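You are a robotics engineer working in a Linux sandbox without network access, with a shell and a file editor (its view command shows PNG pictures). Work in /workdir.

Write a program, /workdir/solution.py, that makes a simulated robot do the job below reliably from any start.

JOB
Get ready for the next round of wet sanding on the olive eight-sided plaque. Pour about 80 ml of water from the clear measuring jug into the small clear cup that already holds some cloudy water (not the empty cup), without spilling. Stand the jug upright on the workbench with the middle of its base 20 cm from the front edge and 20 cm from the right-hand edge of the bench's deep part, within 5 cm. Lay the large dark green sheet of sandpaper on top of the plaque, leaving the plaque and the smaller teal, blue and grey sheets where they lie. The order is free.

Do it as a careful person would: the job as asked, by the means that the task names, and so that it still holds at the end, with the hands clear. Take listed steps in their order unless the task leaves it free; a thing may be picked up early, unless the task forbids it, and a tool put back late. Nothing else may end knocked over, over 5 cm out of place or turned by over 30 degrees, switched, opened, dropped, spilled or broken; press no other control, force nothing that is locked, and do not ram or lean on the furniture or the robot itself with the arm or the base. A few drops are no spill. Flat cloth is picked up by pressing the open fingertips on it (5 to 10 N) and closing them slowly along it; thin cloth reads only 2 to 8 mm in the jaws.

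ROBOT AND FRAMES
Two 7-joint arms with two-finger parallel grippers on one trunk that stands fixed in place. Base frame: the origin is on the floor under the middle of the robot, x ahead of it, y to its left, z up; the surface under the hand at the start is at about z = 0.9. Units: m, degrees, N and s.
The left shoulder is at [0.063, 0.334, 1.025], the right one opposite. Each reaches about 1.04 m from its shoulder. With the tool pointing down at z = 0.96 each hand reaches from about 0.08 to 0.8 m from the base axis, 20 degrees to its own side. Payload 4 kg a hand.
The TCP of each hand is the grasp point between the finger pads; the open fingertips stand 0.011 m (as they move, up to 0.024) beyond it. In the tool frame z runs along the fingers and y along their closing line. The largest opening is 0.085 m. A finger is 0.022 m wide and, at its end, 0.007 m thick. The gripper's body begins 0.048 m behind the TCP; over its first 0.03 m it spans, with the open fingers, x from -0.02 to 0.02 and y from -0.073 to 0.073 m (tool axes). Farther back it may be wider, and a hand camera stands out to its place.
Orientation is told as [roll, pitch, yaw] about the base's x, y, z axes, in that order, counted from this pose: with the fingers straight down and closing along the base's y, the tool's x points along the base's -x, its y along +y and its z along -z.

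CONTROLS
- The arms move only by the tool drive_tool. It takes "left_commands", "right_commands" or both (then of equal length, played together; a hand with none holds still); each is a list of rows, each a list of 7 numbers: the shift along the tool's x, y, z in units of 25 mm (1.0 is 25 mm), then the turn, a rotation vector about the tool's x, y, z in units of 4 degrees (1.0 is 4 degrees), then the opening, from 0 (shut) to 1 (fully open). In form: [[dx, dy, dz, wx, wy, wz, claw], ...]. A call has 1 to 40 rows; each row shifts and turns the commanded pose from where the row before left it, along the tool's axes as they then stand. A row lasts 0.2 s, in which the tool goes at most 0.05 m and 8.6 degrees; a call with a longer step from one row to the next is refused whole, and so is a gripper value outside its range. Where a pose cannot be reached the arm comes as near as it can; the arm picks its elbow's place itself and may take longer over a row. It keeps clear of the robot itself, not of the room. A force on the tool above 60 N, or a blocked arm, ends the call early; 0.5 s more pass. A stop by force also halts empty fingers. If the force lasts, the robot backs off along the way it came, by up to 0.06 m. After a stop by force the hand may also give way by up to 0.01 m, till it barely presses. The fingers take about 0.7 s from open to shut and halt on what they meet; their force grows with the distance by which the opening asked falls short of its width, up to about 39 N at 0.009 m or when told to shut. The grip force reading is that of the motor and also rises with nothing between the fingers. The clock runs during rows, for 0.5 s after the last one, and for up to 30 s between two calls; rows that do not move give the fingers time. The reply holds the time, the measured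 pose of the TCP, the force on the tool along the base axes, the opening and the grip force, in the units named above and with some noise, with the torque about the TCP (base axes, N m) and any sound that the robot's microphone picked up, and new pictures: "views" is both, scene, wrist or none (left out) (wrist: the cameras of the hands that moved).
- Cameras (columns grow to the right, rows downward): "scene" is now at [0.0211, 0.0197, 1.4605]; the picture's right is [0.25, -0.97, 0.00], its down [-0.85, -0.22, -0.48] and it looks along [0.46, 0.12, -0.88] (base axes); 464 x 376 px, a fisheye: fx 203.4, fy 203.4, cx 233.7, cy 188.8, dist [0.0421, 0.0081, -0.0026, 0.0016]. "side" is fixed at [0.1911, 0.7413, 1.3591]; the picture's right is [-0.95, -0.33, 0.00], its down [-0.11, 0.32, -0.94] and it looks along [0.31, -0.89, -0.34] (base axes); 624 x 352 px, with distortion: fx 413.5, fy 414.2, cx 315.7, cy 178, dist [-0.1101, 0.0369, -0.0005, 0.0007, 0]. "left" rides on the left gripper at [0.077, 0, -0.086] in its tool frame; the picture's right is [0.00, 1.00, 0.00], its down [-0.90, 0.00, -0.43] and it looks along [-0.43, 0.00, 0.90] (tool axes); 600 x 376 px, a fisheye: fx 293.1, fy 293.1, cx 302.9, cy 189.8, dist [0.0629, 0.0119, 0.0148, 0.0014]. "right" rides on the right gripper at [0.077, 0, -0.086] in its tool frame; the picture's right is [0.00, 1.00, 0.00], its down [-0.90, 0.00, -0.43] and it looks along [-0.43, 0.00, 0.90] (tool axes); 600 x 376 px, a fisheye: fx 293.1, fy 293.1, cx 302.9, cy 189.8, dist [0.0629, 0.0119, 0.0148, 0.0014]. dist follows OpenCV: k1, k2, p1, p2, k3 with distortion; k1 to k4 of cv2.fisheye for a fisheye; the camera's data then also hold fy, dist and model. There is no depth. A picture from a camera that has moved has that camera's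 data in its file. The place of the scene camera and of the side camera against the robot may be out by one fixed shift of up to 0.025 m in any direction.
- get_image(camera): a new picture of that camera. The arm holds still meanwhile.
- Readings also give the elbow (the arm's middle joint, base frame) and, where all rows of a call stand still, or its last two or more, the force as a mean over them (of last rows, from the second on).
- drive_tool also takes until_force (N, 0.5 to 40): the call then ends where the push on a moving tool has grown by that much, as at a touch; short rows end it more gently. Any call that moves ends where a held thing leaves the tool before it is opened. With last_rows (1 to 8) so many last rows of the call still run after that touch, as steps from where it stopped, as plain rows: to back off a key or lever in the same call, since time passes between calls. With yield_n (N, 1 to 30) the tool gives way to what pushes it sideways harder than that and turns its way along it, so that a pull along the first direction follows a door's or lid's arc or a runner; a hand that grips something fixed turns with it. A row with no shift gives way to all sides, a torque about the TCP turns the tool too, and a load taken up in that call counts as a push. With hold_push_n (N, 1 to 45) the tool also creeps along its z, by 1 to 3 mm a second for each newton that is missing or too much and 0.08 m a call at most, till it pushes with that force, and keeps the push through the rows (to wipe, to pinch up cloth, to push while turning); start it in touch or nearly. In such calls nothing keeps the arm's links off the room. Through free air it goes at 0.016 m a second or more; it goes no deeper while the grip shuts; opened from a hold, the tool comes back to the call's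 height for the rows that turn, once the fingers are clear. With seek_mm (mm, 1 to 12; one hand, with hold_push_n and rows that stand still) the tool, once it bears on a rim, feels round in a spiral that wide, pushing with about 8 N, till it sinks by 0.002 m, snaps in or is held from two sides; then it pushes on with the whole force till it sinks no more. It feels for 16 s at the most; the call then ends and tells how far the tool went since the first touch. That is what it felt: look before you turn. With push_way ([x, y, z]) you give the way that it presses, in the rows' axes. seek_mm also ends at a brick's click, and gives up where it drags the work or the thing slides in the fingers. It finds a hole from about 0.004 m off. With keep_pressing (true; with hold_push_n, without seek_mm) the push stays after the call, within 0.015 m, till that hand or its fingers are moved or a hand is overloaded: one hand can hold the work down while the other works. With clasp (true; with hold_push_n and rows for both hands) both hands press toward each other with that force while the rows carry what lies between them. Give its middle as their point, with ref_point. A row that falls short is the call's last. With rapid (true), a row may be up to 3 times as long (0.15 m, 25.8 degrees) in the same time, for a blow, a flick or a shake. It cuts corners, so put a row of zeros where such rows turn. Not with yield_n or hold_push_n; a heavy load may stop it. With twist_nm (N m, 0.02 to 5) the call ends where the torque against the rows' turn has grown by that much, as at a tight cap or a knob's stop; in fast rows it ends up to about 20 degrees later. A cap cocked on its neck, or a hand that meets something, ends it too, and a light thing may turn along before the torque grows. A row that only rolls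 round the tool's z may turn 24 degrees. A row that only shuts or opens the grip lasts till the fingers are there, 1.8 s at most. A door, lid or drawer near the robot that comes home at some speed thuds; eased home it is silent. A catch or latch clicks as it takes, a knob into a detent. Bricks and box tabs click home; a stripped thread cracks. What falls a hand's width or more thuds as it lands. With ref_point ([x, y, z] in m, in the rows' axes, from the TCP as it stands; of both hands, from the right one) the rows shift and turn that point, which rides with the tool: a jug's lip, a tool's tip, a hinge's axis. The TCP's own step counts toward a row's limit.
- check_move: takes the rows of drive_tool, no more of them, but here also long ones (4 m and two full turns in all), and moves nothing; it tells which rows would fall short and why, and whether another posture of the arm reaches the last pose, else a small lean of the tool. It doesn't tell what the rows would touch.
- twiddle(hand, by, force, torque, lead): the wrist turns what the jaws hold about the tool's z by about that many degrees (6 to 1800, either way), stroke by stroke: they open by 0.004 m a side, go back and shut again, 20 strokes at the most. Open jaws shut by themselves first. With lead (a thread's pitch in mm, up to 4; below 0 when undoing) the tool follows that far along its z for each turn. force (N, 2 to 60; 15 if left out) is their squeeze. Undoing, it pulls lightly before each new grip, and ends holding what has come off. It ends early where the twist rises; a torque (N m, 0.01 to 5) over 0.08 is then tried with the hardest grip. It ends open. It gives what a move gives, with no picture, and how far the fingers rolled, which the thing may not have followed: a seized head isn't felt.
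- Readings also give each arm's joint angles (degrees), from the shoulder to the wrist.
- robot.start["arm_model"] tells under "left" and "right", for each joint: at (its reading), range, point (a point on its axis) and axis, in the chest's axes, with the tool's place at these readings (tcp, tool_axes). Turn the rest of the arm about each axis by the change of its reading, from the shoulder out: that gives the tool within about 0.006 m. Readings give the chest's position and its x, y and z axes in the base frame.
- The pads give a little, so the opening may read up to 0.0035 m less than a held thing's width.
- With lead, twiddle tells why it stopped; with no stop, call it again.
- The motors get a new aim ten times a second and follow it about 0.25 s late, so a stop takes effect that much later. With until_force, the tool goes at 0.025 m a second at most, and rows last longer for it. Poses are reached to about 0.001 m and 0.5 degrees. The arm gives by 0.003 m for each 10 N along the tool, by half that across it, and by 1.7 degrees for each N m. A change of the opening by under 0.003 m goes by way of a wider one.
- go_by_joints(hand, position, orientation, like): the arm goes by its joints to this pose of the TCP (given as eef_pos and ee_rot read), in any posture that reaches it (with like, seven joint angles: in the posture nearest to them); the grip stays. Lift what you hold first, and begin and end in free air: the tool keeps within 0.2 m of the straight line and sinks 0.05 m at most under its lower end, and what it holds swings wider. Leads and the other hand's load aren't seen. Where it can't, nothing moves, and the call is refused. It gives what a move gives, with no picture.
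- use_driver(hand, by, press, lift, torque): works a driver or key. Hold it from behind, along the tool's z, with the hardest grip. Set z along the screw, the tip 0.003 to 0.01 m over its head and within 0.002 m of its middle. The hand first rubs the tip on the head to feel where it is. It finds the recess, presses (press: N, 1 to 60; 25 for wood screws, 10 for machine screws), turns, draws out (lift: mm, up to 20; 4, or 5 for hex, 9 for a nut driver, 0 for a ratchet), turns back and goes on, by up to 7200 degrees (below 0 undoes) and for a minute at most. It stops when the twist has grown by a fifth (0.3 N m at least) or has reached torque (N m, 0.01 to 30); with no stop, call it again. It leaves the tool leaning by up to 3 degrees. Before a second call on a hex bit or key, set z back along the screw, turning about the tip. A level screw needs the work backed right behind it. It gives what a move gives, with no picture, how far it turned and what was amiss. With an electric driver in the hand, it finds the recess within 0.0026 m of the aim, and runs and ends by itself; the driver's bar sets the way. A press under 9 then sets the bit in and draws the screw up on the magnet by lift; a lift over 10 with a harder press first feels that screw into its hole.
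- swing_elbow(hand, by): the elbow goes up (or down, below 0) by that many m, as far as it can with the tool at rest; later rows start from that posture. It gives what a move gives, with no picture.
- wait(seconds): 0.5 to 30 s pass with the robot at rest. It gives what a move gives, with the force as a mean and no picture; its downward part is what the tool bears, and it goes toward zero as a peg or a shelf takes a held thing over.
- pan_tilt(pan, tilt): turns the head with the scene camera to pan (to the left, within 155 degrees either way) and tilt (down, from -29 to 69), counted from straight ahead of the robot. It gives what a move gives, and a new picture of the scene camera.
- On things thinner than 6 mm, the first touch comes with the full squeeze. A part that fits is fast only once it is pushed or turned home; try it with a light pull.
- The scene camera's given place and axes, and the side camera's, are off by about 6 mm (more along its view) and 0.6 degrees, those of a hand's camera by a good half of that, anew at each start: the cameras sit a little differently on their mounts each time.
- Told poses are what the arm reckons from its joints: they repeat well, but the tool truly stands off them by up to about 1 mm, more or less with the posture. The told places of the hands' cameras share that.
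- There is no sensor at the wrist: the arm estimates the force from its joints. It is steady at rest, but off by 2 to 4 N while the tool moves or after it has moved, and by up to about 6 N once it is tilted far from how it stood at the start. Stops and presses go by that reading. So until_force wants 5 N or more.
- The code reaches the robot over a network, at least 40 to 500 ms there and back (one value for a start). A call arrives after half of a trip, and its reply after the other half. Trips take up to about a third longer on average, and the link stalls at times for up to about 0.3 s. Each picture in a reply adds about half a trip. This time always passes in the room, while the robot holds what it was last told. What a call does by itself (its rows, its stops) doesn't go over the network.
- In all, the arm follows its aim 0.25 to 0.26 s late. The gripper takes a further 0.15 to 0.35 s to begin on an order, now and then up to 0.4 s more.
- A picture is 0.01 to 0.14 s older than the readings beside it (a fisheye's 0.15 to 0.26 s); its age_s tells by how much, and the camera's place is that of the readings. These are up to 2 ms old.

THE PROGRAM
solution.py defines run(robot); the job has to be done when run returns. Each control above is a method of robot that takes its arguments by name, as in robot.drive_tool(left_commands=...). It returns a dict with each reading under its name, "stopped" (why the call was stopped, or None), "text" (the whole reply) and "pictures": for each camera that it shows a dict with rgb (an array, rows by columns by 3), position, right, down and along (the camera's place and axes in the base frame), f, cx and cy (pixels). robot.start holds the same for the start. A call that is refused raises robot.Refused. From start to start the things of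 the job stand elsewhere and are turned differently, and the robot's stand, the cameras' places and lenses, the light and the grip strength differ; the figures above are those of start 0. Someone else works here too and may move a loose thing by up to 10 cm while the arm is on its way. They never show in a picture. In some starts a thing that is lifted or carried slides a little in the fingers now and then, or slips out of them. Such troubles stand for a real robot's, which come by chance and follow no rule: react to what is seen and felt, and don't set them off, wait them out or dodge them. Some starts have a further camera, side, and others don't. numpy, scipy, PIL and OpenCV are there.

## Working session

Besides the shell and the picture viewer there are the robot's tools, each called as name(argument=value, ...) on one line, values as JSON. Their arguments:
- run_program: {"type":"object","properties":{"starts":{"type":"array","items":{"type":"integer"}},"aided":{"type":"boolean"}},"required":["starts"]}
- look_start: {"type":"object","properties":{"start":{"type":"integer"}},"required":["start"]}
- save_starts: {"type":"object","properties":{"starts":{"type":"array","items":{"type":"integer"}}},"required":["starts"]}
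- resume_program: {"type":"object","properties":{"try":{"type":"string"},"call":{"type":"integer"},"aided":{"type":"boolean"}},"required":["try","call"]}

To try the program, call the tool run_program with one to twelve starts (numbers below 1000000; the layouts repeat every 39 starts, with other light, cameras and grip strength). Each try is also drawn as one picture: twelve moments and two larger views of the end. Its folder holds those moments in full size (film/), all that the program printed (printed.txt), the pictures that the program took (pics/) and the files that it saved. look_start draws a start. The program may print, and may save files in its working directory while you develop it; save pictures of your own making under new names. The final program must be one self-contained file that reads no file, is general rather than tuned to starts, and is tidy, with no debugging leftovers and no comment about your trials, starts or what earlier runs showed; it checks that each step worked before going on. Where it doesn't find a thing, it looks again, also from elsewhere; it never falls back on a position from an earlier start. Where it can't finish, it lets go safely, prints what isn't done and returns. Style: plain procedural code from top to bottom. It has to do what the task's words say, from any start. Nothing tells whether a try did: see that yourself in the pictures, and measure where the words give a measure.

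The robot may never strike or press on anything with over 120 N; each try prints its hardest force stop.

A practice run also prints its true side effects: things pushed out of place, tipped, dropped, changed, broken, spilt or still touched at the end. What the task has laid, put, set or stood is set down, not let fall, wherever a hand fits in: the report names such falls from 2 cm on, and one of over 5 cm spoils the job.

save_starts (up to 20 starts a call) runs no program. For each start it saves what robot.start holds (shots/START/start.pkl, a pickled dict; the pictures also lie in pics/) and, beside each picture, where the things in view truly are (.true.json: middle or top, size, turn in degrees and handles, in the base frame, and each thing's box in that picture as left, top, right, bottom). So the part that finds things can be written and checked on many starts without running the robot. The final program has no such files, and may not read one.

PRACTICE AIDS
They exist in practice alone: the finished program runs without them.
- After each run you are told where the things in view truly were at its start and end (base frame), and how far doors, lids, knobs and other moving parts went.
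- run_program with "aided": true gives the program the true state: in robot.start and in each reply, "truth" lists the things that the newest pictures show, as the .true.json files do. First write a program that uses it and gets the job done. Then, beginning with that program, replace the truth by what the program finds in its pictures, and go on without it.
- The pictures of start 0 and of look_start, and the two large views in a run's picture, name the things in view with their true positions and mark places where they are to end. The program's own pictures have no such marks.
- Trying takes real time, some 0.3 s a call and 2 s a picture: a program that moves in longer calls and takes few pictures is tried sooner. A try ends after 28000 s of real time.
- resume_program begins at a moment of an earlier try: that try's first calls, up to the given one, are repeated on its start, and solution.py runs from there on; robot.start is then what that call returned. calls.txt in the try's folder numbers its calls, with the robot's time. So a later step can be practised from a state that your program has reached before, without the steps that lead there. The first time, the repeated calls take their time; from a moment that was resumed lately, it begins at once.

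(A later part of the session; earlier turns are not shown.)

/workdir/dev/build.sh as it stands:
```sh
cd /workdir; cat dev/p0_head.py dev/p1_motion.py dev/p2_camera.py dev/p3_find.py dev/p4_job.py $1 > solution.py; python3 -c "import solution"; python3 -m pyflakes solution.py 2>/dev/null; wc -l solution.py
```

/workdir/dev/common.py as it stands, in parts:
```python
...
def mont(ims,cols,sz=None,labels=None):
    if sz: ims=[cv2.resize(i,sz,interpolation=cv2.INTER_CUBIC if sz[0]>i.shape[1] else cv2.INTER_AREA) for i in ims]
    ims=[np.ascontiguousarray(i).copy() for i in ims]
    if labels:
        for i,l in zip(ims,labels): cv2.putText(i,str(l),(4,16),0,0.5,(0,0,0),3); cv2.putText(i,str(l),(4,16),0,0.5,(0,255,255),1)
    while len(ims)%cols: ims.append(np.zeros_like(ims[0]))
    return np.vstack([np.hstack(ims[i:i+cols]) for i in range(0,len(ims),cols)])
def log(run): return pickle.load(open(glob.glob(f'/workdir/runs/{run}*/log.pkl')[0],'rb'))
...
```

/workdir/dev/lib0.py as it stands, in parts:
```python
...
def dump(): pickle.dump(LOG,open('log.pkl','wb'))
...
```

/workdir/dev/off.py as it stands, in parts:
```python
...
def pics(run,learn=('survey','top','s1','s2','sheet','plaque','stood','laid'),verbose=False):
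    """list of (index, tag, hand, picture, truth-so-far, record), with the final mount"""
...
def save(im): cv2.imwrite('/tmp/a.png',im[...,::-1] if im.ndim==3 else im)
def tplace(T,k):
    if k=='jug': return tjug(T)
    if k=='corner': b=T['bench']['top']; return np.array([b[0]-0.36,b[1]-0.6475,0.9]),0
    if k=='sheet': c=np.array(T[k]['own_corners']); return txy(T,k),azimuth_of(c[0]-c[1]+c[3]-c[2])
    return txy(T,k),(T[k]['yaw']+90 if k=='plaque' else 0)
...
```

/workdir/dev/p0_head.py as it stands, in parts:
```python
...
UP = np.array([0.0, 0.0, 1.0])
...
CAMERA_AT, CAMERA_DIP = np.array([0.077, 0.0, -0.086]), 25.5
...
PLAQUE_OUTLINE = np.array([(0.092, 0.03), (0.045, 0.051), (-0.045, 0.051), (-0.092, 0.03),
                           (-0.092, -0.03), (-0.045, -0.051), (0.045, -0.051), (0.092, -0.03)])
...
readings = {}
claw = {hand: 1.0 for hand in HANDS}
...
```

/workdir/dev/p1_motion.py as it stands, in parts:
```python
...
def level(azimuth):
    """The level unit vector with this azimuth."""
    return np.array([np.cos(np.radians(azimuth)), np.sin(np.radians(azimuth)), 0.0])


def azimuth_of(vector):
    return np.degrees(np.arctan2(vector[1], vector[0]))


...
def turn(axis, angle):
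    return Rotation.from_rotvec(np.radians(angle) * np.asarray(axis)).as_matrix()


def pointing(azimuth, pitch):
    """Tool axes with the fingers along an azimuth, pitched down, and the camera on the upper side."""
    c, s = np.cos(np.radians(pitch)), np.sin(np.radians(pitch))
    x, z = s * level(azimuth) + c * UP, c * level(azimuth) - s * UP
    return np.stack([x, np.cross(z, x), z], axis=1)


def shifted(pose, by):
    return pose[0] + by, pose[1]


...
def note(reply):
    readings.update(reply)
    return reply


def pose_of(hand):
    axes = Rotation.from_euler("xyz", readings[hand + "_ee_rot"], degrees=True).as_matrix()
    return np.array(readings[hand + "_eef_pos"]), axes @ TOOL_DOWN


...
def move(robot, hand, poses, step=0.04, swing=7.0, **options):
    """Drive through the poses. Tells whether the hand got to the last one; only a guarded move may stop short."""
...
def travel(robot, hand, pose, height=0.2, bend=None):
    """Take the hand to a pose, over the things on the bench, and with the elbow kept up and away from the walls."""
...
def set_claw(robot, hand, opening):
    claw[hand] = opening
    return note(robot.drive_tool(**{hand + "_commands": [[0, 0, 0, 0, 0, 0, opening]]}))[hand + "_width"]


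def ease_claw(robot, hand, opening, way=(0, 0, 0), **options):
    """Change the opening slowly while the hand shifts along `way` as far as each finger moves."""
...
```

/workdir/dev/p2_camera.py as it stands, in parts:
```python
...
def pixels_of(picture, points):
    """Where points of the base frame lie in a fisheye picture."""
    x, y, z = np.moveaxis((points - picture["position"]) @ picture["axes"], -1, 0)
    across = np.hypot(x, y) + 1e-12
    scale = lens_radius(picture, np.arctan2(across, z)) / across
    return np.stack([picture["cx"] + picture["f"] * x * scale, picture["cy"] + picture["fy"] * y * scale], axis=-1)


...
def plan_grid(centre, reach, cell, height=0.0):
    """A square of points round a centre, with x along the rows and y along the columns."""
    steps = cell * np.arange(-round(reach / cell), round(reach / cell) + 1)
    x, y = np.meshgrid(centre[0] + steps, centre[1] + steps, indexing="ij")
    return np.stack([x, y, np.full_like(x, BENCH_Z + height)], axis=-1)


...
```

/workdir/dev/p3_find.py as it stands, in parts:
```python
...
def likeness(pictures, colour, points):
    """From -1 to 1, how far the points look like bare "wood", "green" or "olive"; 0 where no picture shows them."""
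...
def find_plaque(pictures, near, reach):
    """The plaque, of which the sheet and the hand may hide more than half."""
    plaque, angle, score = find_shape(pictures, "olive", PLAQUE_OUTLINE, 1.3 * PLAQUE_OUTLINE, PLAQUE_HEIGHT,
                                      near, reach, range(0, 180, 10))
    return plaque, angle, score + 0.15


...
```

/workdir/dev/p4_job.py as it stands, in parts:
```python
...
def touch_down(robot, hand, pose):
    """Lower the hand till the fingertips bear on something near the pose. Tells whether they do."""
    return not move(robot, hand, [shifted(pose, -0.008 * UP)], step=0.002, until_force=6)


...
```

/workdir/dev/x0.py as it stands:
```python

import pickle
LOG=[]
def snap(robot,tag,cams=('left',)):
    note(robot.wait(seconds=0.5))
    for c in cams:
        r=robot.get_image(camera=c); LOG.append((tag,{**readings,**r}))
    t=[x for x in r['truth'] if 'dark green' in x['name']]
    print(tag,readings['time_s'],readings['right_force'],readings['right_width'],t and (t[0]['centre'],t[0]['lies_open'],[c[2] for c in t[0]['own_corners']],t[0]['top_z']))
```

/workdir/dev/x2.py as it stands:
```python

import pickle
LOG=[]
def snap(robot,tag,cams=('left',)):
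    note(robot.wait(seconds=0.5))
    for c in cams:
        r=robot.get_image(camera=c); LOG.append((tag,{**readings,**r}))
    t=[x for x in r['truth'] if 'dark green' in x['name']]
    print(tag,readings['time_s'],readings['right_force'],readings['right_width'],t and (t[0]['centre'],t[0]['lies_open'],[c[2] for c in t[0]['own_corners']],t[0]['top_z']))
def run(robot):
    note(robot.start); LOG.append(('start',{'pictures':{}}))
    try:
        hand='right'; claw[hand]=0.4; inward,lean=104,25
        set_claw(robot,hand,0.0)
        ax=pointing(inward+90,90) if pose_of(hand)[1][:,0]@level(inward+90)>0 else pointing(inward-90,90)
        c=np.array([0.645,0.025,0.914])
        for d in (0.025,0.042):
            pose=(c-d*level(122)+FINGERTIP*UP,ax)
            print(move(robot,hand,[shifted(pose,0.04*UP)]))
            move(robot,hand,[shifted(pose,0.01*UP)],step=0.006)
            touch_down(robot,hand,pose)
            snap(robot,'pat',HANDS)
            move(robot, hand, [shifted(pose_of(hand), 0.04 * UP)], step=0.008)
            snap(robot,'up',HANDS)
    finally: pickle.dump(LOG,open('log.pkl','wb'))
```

```bash
cd /workdir; for s in 58 69 67 72 68 70; do echo "== $s"; cat runs/014_start$s/printed.txt; grep -E '!|pours|vol|pinch|laid|rim |plaque' runs/014_start$s/notes.txt | cut -c1-130; done
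```

```text
== 58
46 112.1 rim left -47 F 34.8
79 169.8 vol 66.3 s0.60 rim0.76
85 177.8 vol 130.8 s0.83 rim0.75
91 185.6 vol 144.8 s0.83 rim0.76
95 201.8 !STOP pour:put_back stopped in row 6 (right hand): the force on the tool changed by as much as was asked; the 
108 230.6 see plaque 721,259 136d s0.91  err -3,0
122 264.1 pinch right in 62 z-1.00 w1.7
127 272.4 see plaque 723,254 136d s0.51  err -1,-5
137 294.3 laid right in 406 lean 35
145 306.9 see plaque 721,259 138d s0.51  err -3,0
146 310.7 pours [64.6 14. ] cpu 16
== 69
31 97.2 !unseen jug 349,-83 0d s0.85 l0.001 err 1,1 80d
49 142.5 rim left 62 F 25.8
82 214.8 vol 65.9 s0.60 rim0.68
88 225.3 vol 128.1 s0.88 rim0.66
94 235.9 vol 144.9 s0.88 rim0.67
99 255.3 !STOP pour:put_back stopped in row 6 (right hand): the force on the tool changed by as much as was asked; the 
110 283.2 see plaque 676,62 122d s0.92  err -1,-1
123 317.9 pinch right in 62 z-1.00 w1.6
128 327.9 see plaque 698,66 84d s0.40  err 21,3
133 337.0 see plaque 674,59 128d s0.57  err -3,-4
138 346.7 see plaque 706,60 72d s0.42  err 29,-3
151 383.5 laid right in 149 lean 0
165 410.2 !STOP pinch_sheet:ease_claw stopped in row 12 (left hand): the held thing left the tool; the commanded pose is now the
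166 414.9 !STOP pinch_sheet:ease_claw stopped in row 4 (left hand): the held thing left the tool; the commanded pose is now the 
169 424.4 pinch left in 422 z-1.00 w1.6
174 435.0 see plaque 675,62 124d s0.69  err -2,-1
179 445.1 see plaque 675,63 122d s0.51  err -2,0
189 471.3 laid left in 394 lean 5
198 486.9 see plaque 676,63 120d s0.56  err -1,0
199 490.9 pours [62.2 16.8] cpu 18
== 67
45 117.2 rim right -54 F 41.6
78 180.4 vol 67.3 s0.86 rim0.50
84 189.9 vol 127.3 s0.90 rim0.50
90 199.3 vol 148.9 s0.91 rim0.41
95 217.9 !STOP pour:put_back stopped in row 6 (right hand): the force on the tool changed by as much as was asked; the 
107 247.6 see plaque 733,276 88d s0.91  err 1,0
119 271.8 !STOP pinch_sheet:ease_claw stopped in row 25 (right hand): the held thing left the tool; the commanded pose is now th
121 284.1 pinch right in 62 z-1.00 w1.6
126 296.1 see plaque 732,272 82d s0.42  err 0,-4
136 320.8 laid right in 368 lean 45
147 341.5 see plaque 729,276 88d s0.53  err 0,1
148 345.1 pours [60.1 21.6] cpu 16
== 72
31 92.6 !unseen jug 637,-16 0d s0.82 l0.010 err -0,1 93d
49 131.1 rim left 75 F 22.9
82 197.5 vol 66.6 s0.73 rim0.61
88 207.2 vol 127.8 s0.89 rim0.60
94 216.5 vol 148.6 s0.91 rim0.61
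99 234.8 !STOP pour:put_back stopped in row 6 (right hand): the force on the tool changed by as much as was asked; the 
112 267.4 see plaque 808,125 6d s0.92  err -1,-1
126 308.5 pinch right in 62 z-0.99 w1.7
131 320.4 see plaque 806,121 6d s0.49  err -3,-5
141 345.1 laid right in 6 lean 35
149 361.3 see plaque 805,125 6d s0.58  err -1,-1
150 364.9 pours [61.1 20.9] cpu 17
== 68
46 129.3 rim left 60 F 37.0
79 202.3 vol 67.1 s0.77 rim0.60
85 212.7 vol 129.3 s0.90 rim0.57
91 223.0 vol 148.4 s0.89 rim0.58
96 243.3 !STOP pour:put_back stopped in row 6 (right hand): the force on the tool changed by as much as was asked; the 
109 275.5 see plaque 863,317 22d s0.92  err 0,-2
123 313.2 pinch right in 62 z-1.00 w1.7
136 347.6 laid right in 55 lean 0
149 374.4 !STOP pinch_sheet:ease_claw stopped in row 25 (left hand): the held thing left the tool; the commanded pose is now the
152 388.1 pinch left in 58 z-1.00 w1.7
157 397.3 see plaque 860,314 20d s0.48  err -3,-5
167 423.7 laid left in 22 lean 25
175 436.5 see plaque 863,316 20d s0.55  err 0,-3
176 440.2 pours [62.1 19.1] cpu 17
== 70
47 120.7 rim right 138 F 31.0
80 181.4 vol 64.9 s0.88 rim0.59
86 189.7 vol 120.4 s0.89 rim0.58
92 197.9 vol 149.4 s0.89 rim0.59
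108 240.6 see plaque 710,-18 0d s0.92  err -2,-2
121 276.2 pinch right in 62 z-0.99 w1.9
126 286.7 see plaque 707,-17 0d s0.77  err -5,-1
136 310.1 laid right in 0 lean 10
144 323.6 see plaque 710,-18 0d s0.51  err -2,-2
145 327.3 pours [55.5 28.9] cpu 16
```

```bash
cd /workdir && python3 - <<'E'
exec(open('/workdir/dev/off.py').read())
ims=[];lab=[]
for run,idx in (('014_start69',(128,133)),('014_start72',(131,)),('014_start67',(126,))):
    for i,tag,h,p,T,r in pics(run):
        if i in idx:
            im=p['rgb'].copy(); c,y=tplace(T,'plaque')
            o=c+np.c_[PLAQUE_OUTLINE,np.full(8,0.014)]@turn(UP,y).T
            cv2.polylines(im,[np.int32(pixels_of(p,o))],True,(255,0,0),1)
            ims.append(im); lab.append(f'{run} {i}')
            l=likeness([p],'olive',plan_grid(c,0.15,0.001,0.014))[::-1,::-1]
            ims.append(np.dstack([np.uint8(127+127*l)]*3)); lab.append('')
save(mont(ims,4,(420,264),lab))
E
```

```text
(no output)
```

View /tmp/a.png

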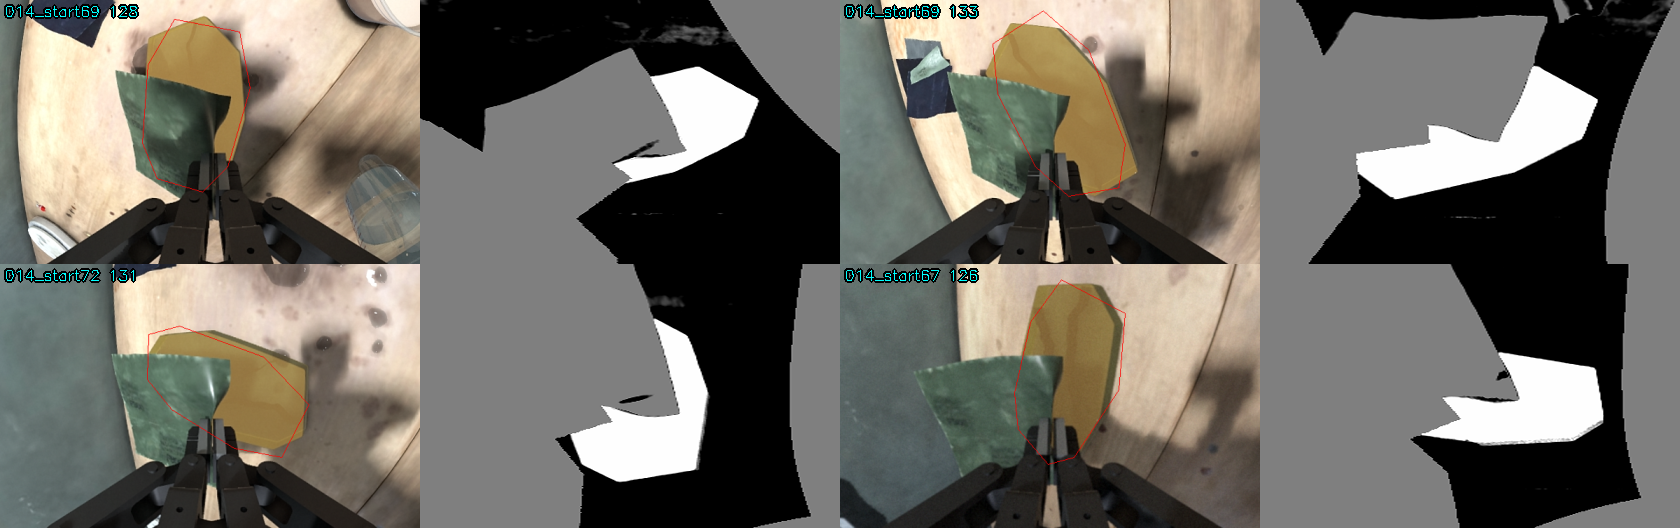

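```bash
cd /workdir && python3 - <<'E'
exec(open('/workdir/dev/off.py').read())
for run in ('014_start69','014_start72','014_start67','014_start68','014_start58'):
    for i,tag,h,p,T,r in pics(run):
        if tag=='carry_sheet':
            c,y=tplace(T,'plaque')
            best=find_plaque([p],c,0.14)[2]
            print(run,i,'best %.2f here %.2f'%(best,find_plaque([p],c,0.004)[2]),' '.join('%.2f'%(find_plaque([p],c+d*level(a),0.004)[2]-best) for d in (0.03,0.06) for a in range(0,360,60)))
            t=T['sheet']; readings.update(r); P,A=pose_of(h); print('    ',np.round((np.array(t['own_corners'])-P)@A*1000).astype(int).tolist(),np.round((np.array(t['centre'])-P)@A*1000))
E
python3 - <<'E'
head=open('/workdir/dev/x0.py').read().replace("t[0]['top_z']))","t[0]['top_z'],round(azimuth_of(np.array([1,-1,-1,1])@np.array(t[0]['own_corners'])))))")
open('/workdir/dev/x0.py','w').write(head)
open('/workdir/dev/x2.py','w').write(head+'''def run(robot):
    note(robot.start); LOG.append(('start',{'pictures':{}}))
    try:
        hand='right'; claw[hand]=0.0; inward,lean=6,35
        here=pose_of(hand); pose=shifted(here,-((0.09 - 0.001 * lean) * UP + 0.0003 * (40 - lean) * level(inward)))
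        ax=pointing(-60,10); tgt=np.array([0.79,0.126,0.925]); cam=tgt-0.26*pointing(-60,35.5)[:,2]
        travel(robot,'left',(cam-ax@CAMERA_AT,ax))
        snap(robot,'before')
        move(robot, hand, [shifted(pose, 0.014 * UP)], step=0.01)
        snap(robot,'near')
        touch_down(robot, hand, pose)
        snap(robot,'down')
        ridge = shifted(pose_of(hand), -0.003 * level(inward))
        move(robot, hand, [shifted(pose_of(hand), 0.002 * UP)])
        ease_claw(robot, hand, 0.15, np.sin(np.radians(lean)) * UP - level(inward))
        snap(robot,'half')
        ease_claw(robot, hand, 0.4, np.sin(np.radians(lean)) * UP - level(inward))
        snap(robot,'open')
        move(robot, hand, [shifted(pose_of(hand), 0.045 * UP)], step=0.008)
        snap(robot,'up')
        set_claw(robot, hand, 0.0)
        move(robot, hand, [shifted(ridge, 0.045 * UP), shifted(ridge, 0.008 * UP)], step=0.008)
        touch_down(robot, hand, ridge)
        snap(robot,'pat')
        move(robot, hand, [shifted(ridge, 0.06 * UP)], step=0.008)
        snap(robot,'end')
    finally: pickle.dump(LOG,open('log.pkl','wb'))
''')
E
sh dev/build.sh dev/x2.py
```

```text
014_start69 128 best 0.55 here 0.54 0.00 -0.05 -0.16 -0.03 -0.06 -0.01 -0.04 -0.23 -0.22 -0.28 -0.07 -0.02
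     [[-56, -86, 93], [-51, 17, 22], [45, 10, 23], [53, -89, 94]] [ -2. -36.  53.]
014_start69 133 best 0.72 here 0.72 -0.20 -0.29 -0.12 -0.06 -0.03 -0.04 -0.23 -0.29 -0.30 -0.37 -0.27 -0.20
     [[-55, -88, 89], [-50, 18, 23], [45, 10, 24], [54, -94, 87]] [ -2. -37.  51.]
014_start69 138 best 0.57 here 0.54 0.00 -0.05 -0.13 -0.04 -0.07 -0.00 -0.04 -0.29 -0.21 -0.35 -0.09 -0.05
     [[-56, -91, 88], [-51, 16, 24], [46, 8, 21], [54, -95, 86]] [ -2. -38.  51.]
014_start69 174 best 0.84 here 0.84 -0.35 -0.30 -0.12 -0.10 -0.12 -0.12 -0.45 -0.33 -0.33 -0.38 -0.36 -0.33
     [[-62, -2, 12], [53, -12, 3], [62, -55, 91], [-62, -54, 107]] [  2. -25.  57.]
014_start69 179 best 0.66 here 0.66 -0.13 -0.19 -0.10 -0.11 -0.13 -0.13 -0.19 -0.36 -0.34 -0.34 -0.14 -0.15
     [[-62, -1, 13], [53, -13, 2], [62, -55, 90], [-62, -54, 107]] [  2. -26.  57.]
014_start72 131 best 0.64 here 0.64 -0.14 -0.27 -0.18 -0.03 -0.02 -0.03 -0.35 -0.35 -0.19 -0.18 -0.16 -0.30
     [[-69, -85, 77], [-44, 21, 13], [48, 11, 28], [39, -98, 92]] [ -6. -38.  49.]
014_start67 126 best 0.56 here 0.56 -0.05 -0.09 -0.10 -0.04 -0.03 -0.04 -0.25 -0.31 -0.33 -0.16 -0.03 -0.04
     [[-75, -92, 48], [-41, 26, 20], [46, 6, 28], [31, -115, 56]] [ -9. -42.  37.]
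014_start68 157 best 0.63 here 0.63 -0.16 -0.32 -0.15 -0.02 -0.01 -0.03 -0.37 -0.36 -0.26 -0.18 -0.11 -0.27
     [[-55, -108, 44], [-48, 15, 21], [47, 6, 6], [53, -108, 60]] [ -1. -45.  35.]
014_start58 127 best 0.66 here 0.66 -0.12 -0.12 -0.12 -0.09 -0.09 -0.06 -0.12 -0.37 -0.42 -0.41 -0.15 -0.07
     [[-57, -107, 48], [-49, 16, 23], [32, 13, 5], [39, -114, -2]] [ -4. -47.  25.]
911 solution.py
```

resume_program(try="014_start72", call=131, aided=true)

```text
start 72: the program ran to its end; ended at 367 s after 30 calls; force stops 0; side effects: none; picture: runs/015_start72/film.png
truly, at the start (base frame, m): measuring jug middle [0.637, -0.031, 0.962], turned -93.0 degrees; clear plastic water cup middle [0.675, -0.167, 0.936], turned -8.0 degrees; workbench top [0.64, 0.412, 0.9], turned -90.0 degrees; dark green eight-hundred-grit sandpaper middle [0.769, -0.397, 0.902], its own corners [[0.753, -0.314, 0.905], [0.691, -0.425, 0.904], [0.785, -0.474, 0.9], [0.851, -0.363, 0.9]], 100% lying open; green resin and wood plaque middle [0.809, 0.126, 0.907], turned -96.0 degrees
truly, at the end (base frame, m): measuring jug middle [0.493, -0.043, 0.962], turned -22.0 degrees; clear plastic water cup middle [0.675, -0.167, 0.936], turned -8.0 degrees; workbench top [0.64, 0.412, 0.9], turned -90.0 degrees; dark green eight-hundred-grit sandpaper middle [0.81, 0.124, 0.919], its own corners [[0.87, 0.182, 0.917], [0.746, 0.168, 0.931], [0.753, 0.072, 0.916], [0.88, 0.073, 0.915]], 98% lying open; green resin and wood plaque middle [0.807, 0.125, 0.907], turned -96.0 degrees; dark blue thousand-grit sandpaper middle [0.929, -0.018, 0.902], its own corners [[0.895, 0.01, 0.902], [0.859, -0.049, 0.902], [0.959, -0.055, 0.902], [0.996, 0.016, 0.904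]], 100% lying open; black fifteen-hundred-grit sandpaper middle [0.925, -0.027, 0.901], its own corners [[0.869, 0.011, 0.901], [0.864, -0.057, 0.901], [0.986, -0.079, 0.901], [0.98, 0.019, 0.901]], 100% lying open; grey four-hundred-grit sandpaper middle [0.917, -0.043, 0.9], its own corners [[0.876, 0.012, 0.9], [0.875, -0.082, 0.9], [0.951, -0.104, 0.9], [0.966, -0.002, 0.9]], 100% lying open; narrow twelve-hundred-grit sandpaper strip middle [0.913, -0.054, 0.903], its own corners [[0.863, -0.051, 0.902], [0.881, -0.078, 0.901], [0.952, -0.054, 0.902], [0.956, -0.035, 0.903]], 100% lying open; white digital scale middle [0.842, 0.556, 0.919], turned -110.0 degrees; olive sandpaper scrap middle [0.768, -0.277, 0.901], its own corners [[0.756, -0.252, 0.902], [0.776, -0.307, 0.901], [0.787, -0.291, 0.901], [0.787, -0.291, 0.901]], 100% lying open; curled shiny blue two-thousand-grit sandpaper middle [0.929, -0.243, 0.903], its own corners [[0.856, -0.265, 0.903], [0.91, -0.325, 0.9], [0.91, -0.325, 0.9], [0.957, -0.17, 0.905]], 100% lying open; worn teal two-forty-grit sandpaper middle [0.763, -0.298, 0.9], its own corners [[0.709, -0.268, 0.9], [0.746, -0.352, 0.9], [0.812, -0.328, 0.9], [0.779, -0.245, 0.9]], 100% lying open; dark slate three-twenty-grit sandpaper middle [0.737, -0.3, 0.901], its own corners [[0.687, -0.273, 0.902], [0.719, -0.356, 0.901], [0.788, -0.323, 0.901], [0.754, -0.25, 0.902]], 100% lying open
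truly, parts that move: blue scale tare button slides from 0 (shut) to 2 (open) mm: -0 at the start, -0 to -0 on the way, -0 at the end
before 330.7 [0.2, -0.9, 2.0] 0.0017 ([0.81, 0.132, 0.97], 0.99, [0.975, 0.966, 0.959, 0.969], 0.979, 14)
near 334.2 [2.2, -1.0, 1.7] 0.0017 ([0.808, 0.132, 0.929], 1.0, [0.934, 0.924, 0.918, 0.927], 0.937, 14)
down 338.4 [1.4, -1.8, 2.9] 0.0017 ([0.808, 0.132, 0.918], 0.98, [0.919, 0.915, 0.915, 0.921], 0.928, 14)
half 343.9 [1.7, -0.7, 2.8] 0.0128 ([0.809, 0.132, 0.918], 1.0, [0.918, 0.924, 0.916, 0.916], 0.93, 12)
open 350.6 [2.3, -2.0, 0.9] 0.0339 ([0.809, 0.132, 0.918], 1.0, [0.919, 0.924, 0.916, 0.916], 0.93, 12)
up 354.3 [0.4, 0.5, -0.4] 0.0339 ([0.809, 0.132, 0.918], 1.0, [0.919, 0.924, 0.916, 0.916], 0.93, 12)
pat 362.6 [1.2, -0.7, 6.6] 0.0 ([0.801, 0.124, 0.945], 0.82, [0.97, 0.914, 0.917, 1.002], 1.002, 1)
end 366.6 [0.3, -0.6, 0.2] 0.0 ([0.81, 0.124, 0.919], 0.98, [0.917, 0.931, 0.916, 0.915], 0.932, 3)
```

```bash
cd /workdir; python3 - <<'E'
import sys; sys.path.insert(0,'/workdir/dev')
from common import *
L=log('015')
cv2.imwrite('/tmp/a.png',mont([r['pictures']['left']['rgb'][90:260,170:430] for t,r in L[1:]],4,(420,275),[t for t,r in L[1:]])[...,::-1])
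E
```

```text
(no output)
```

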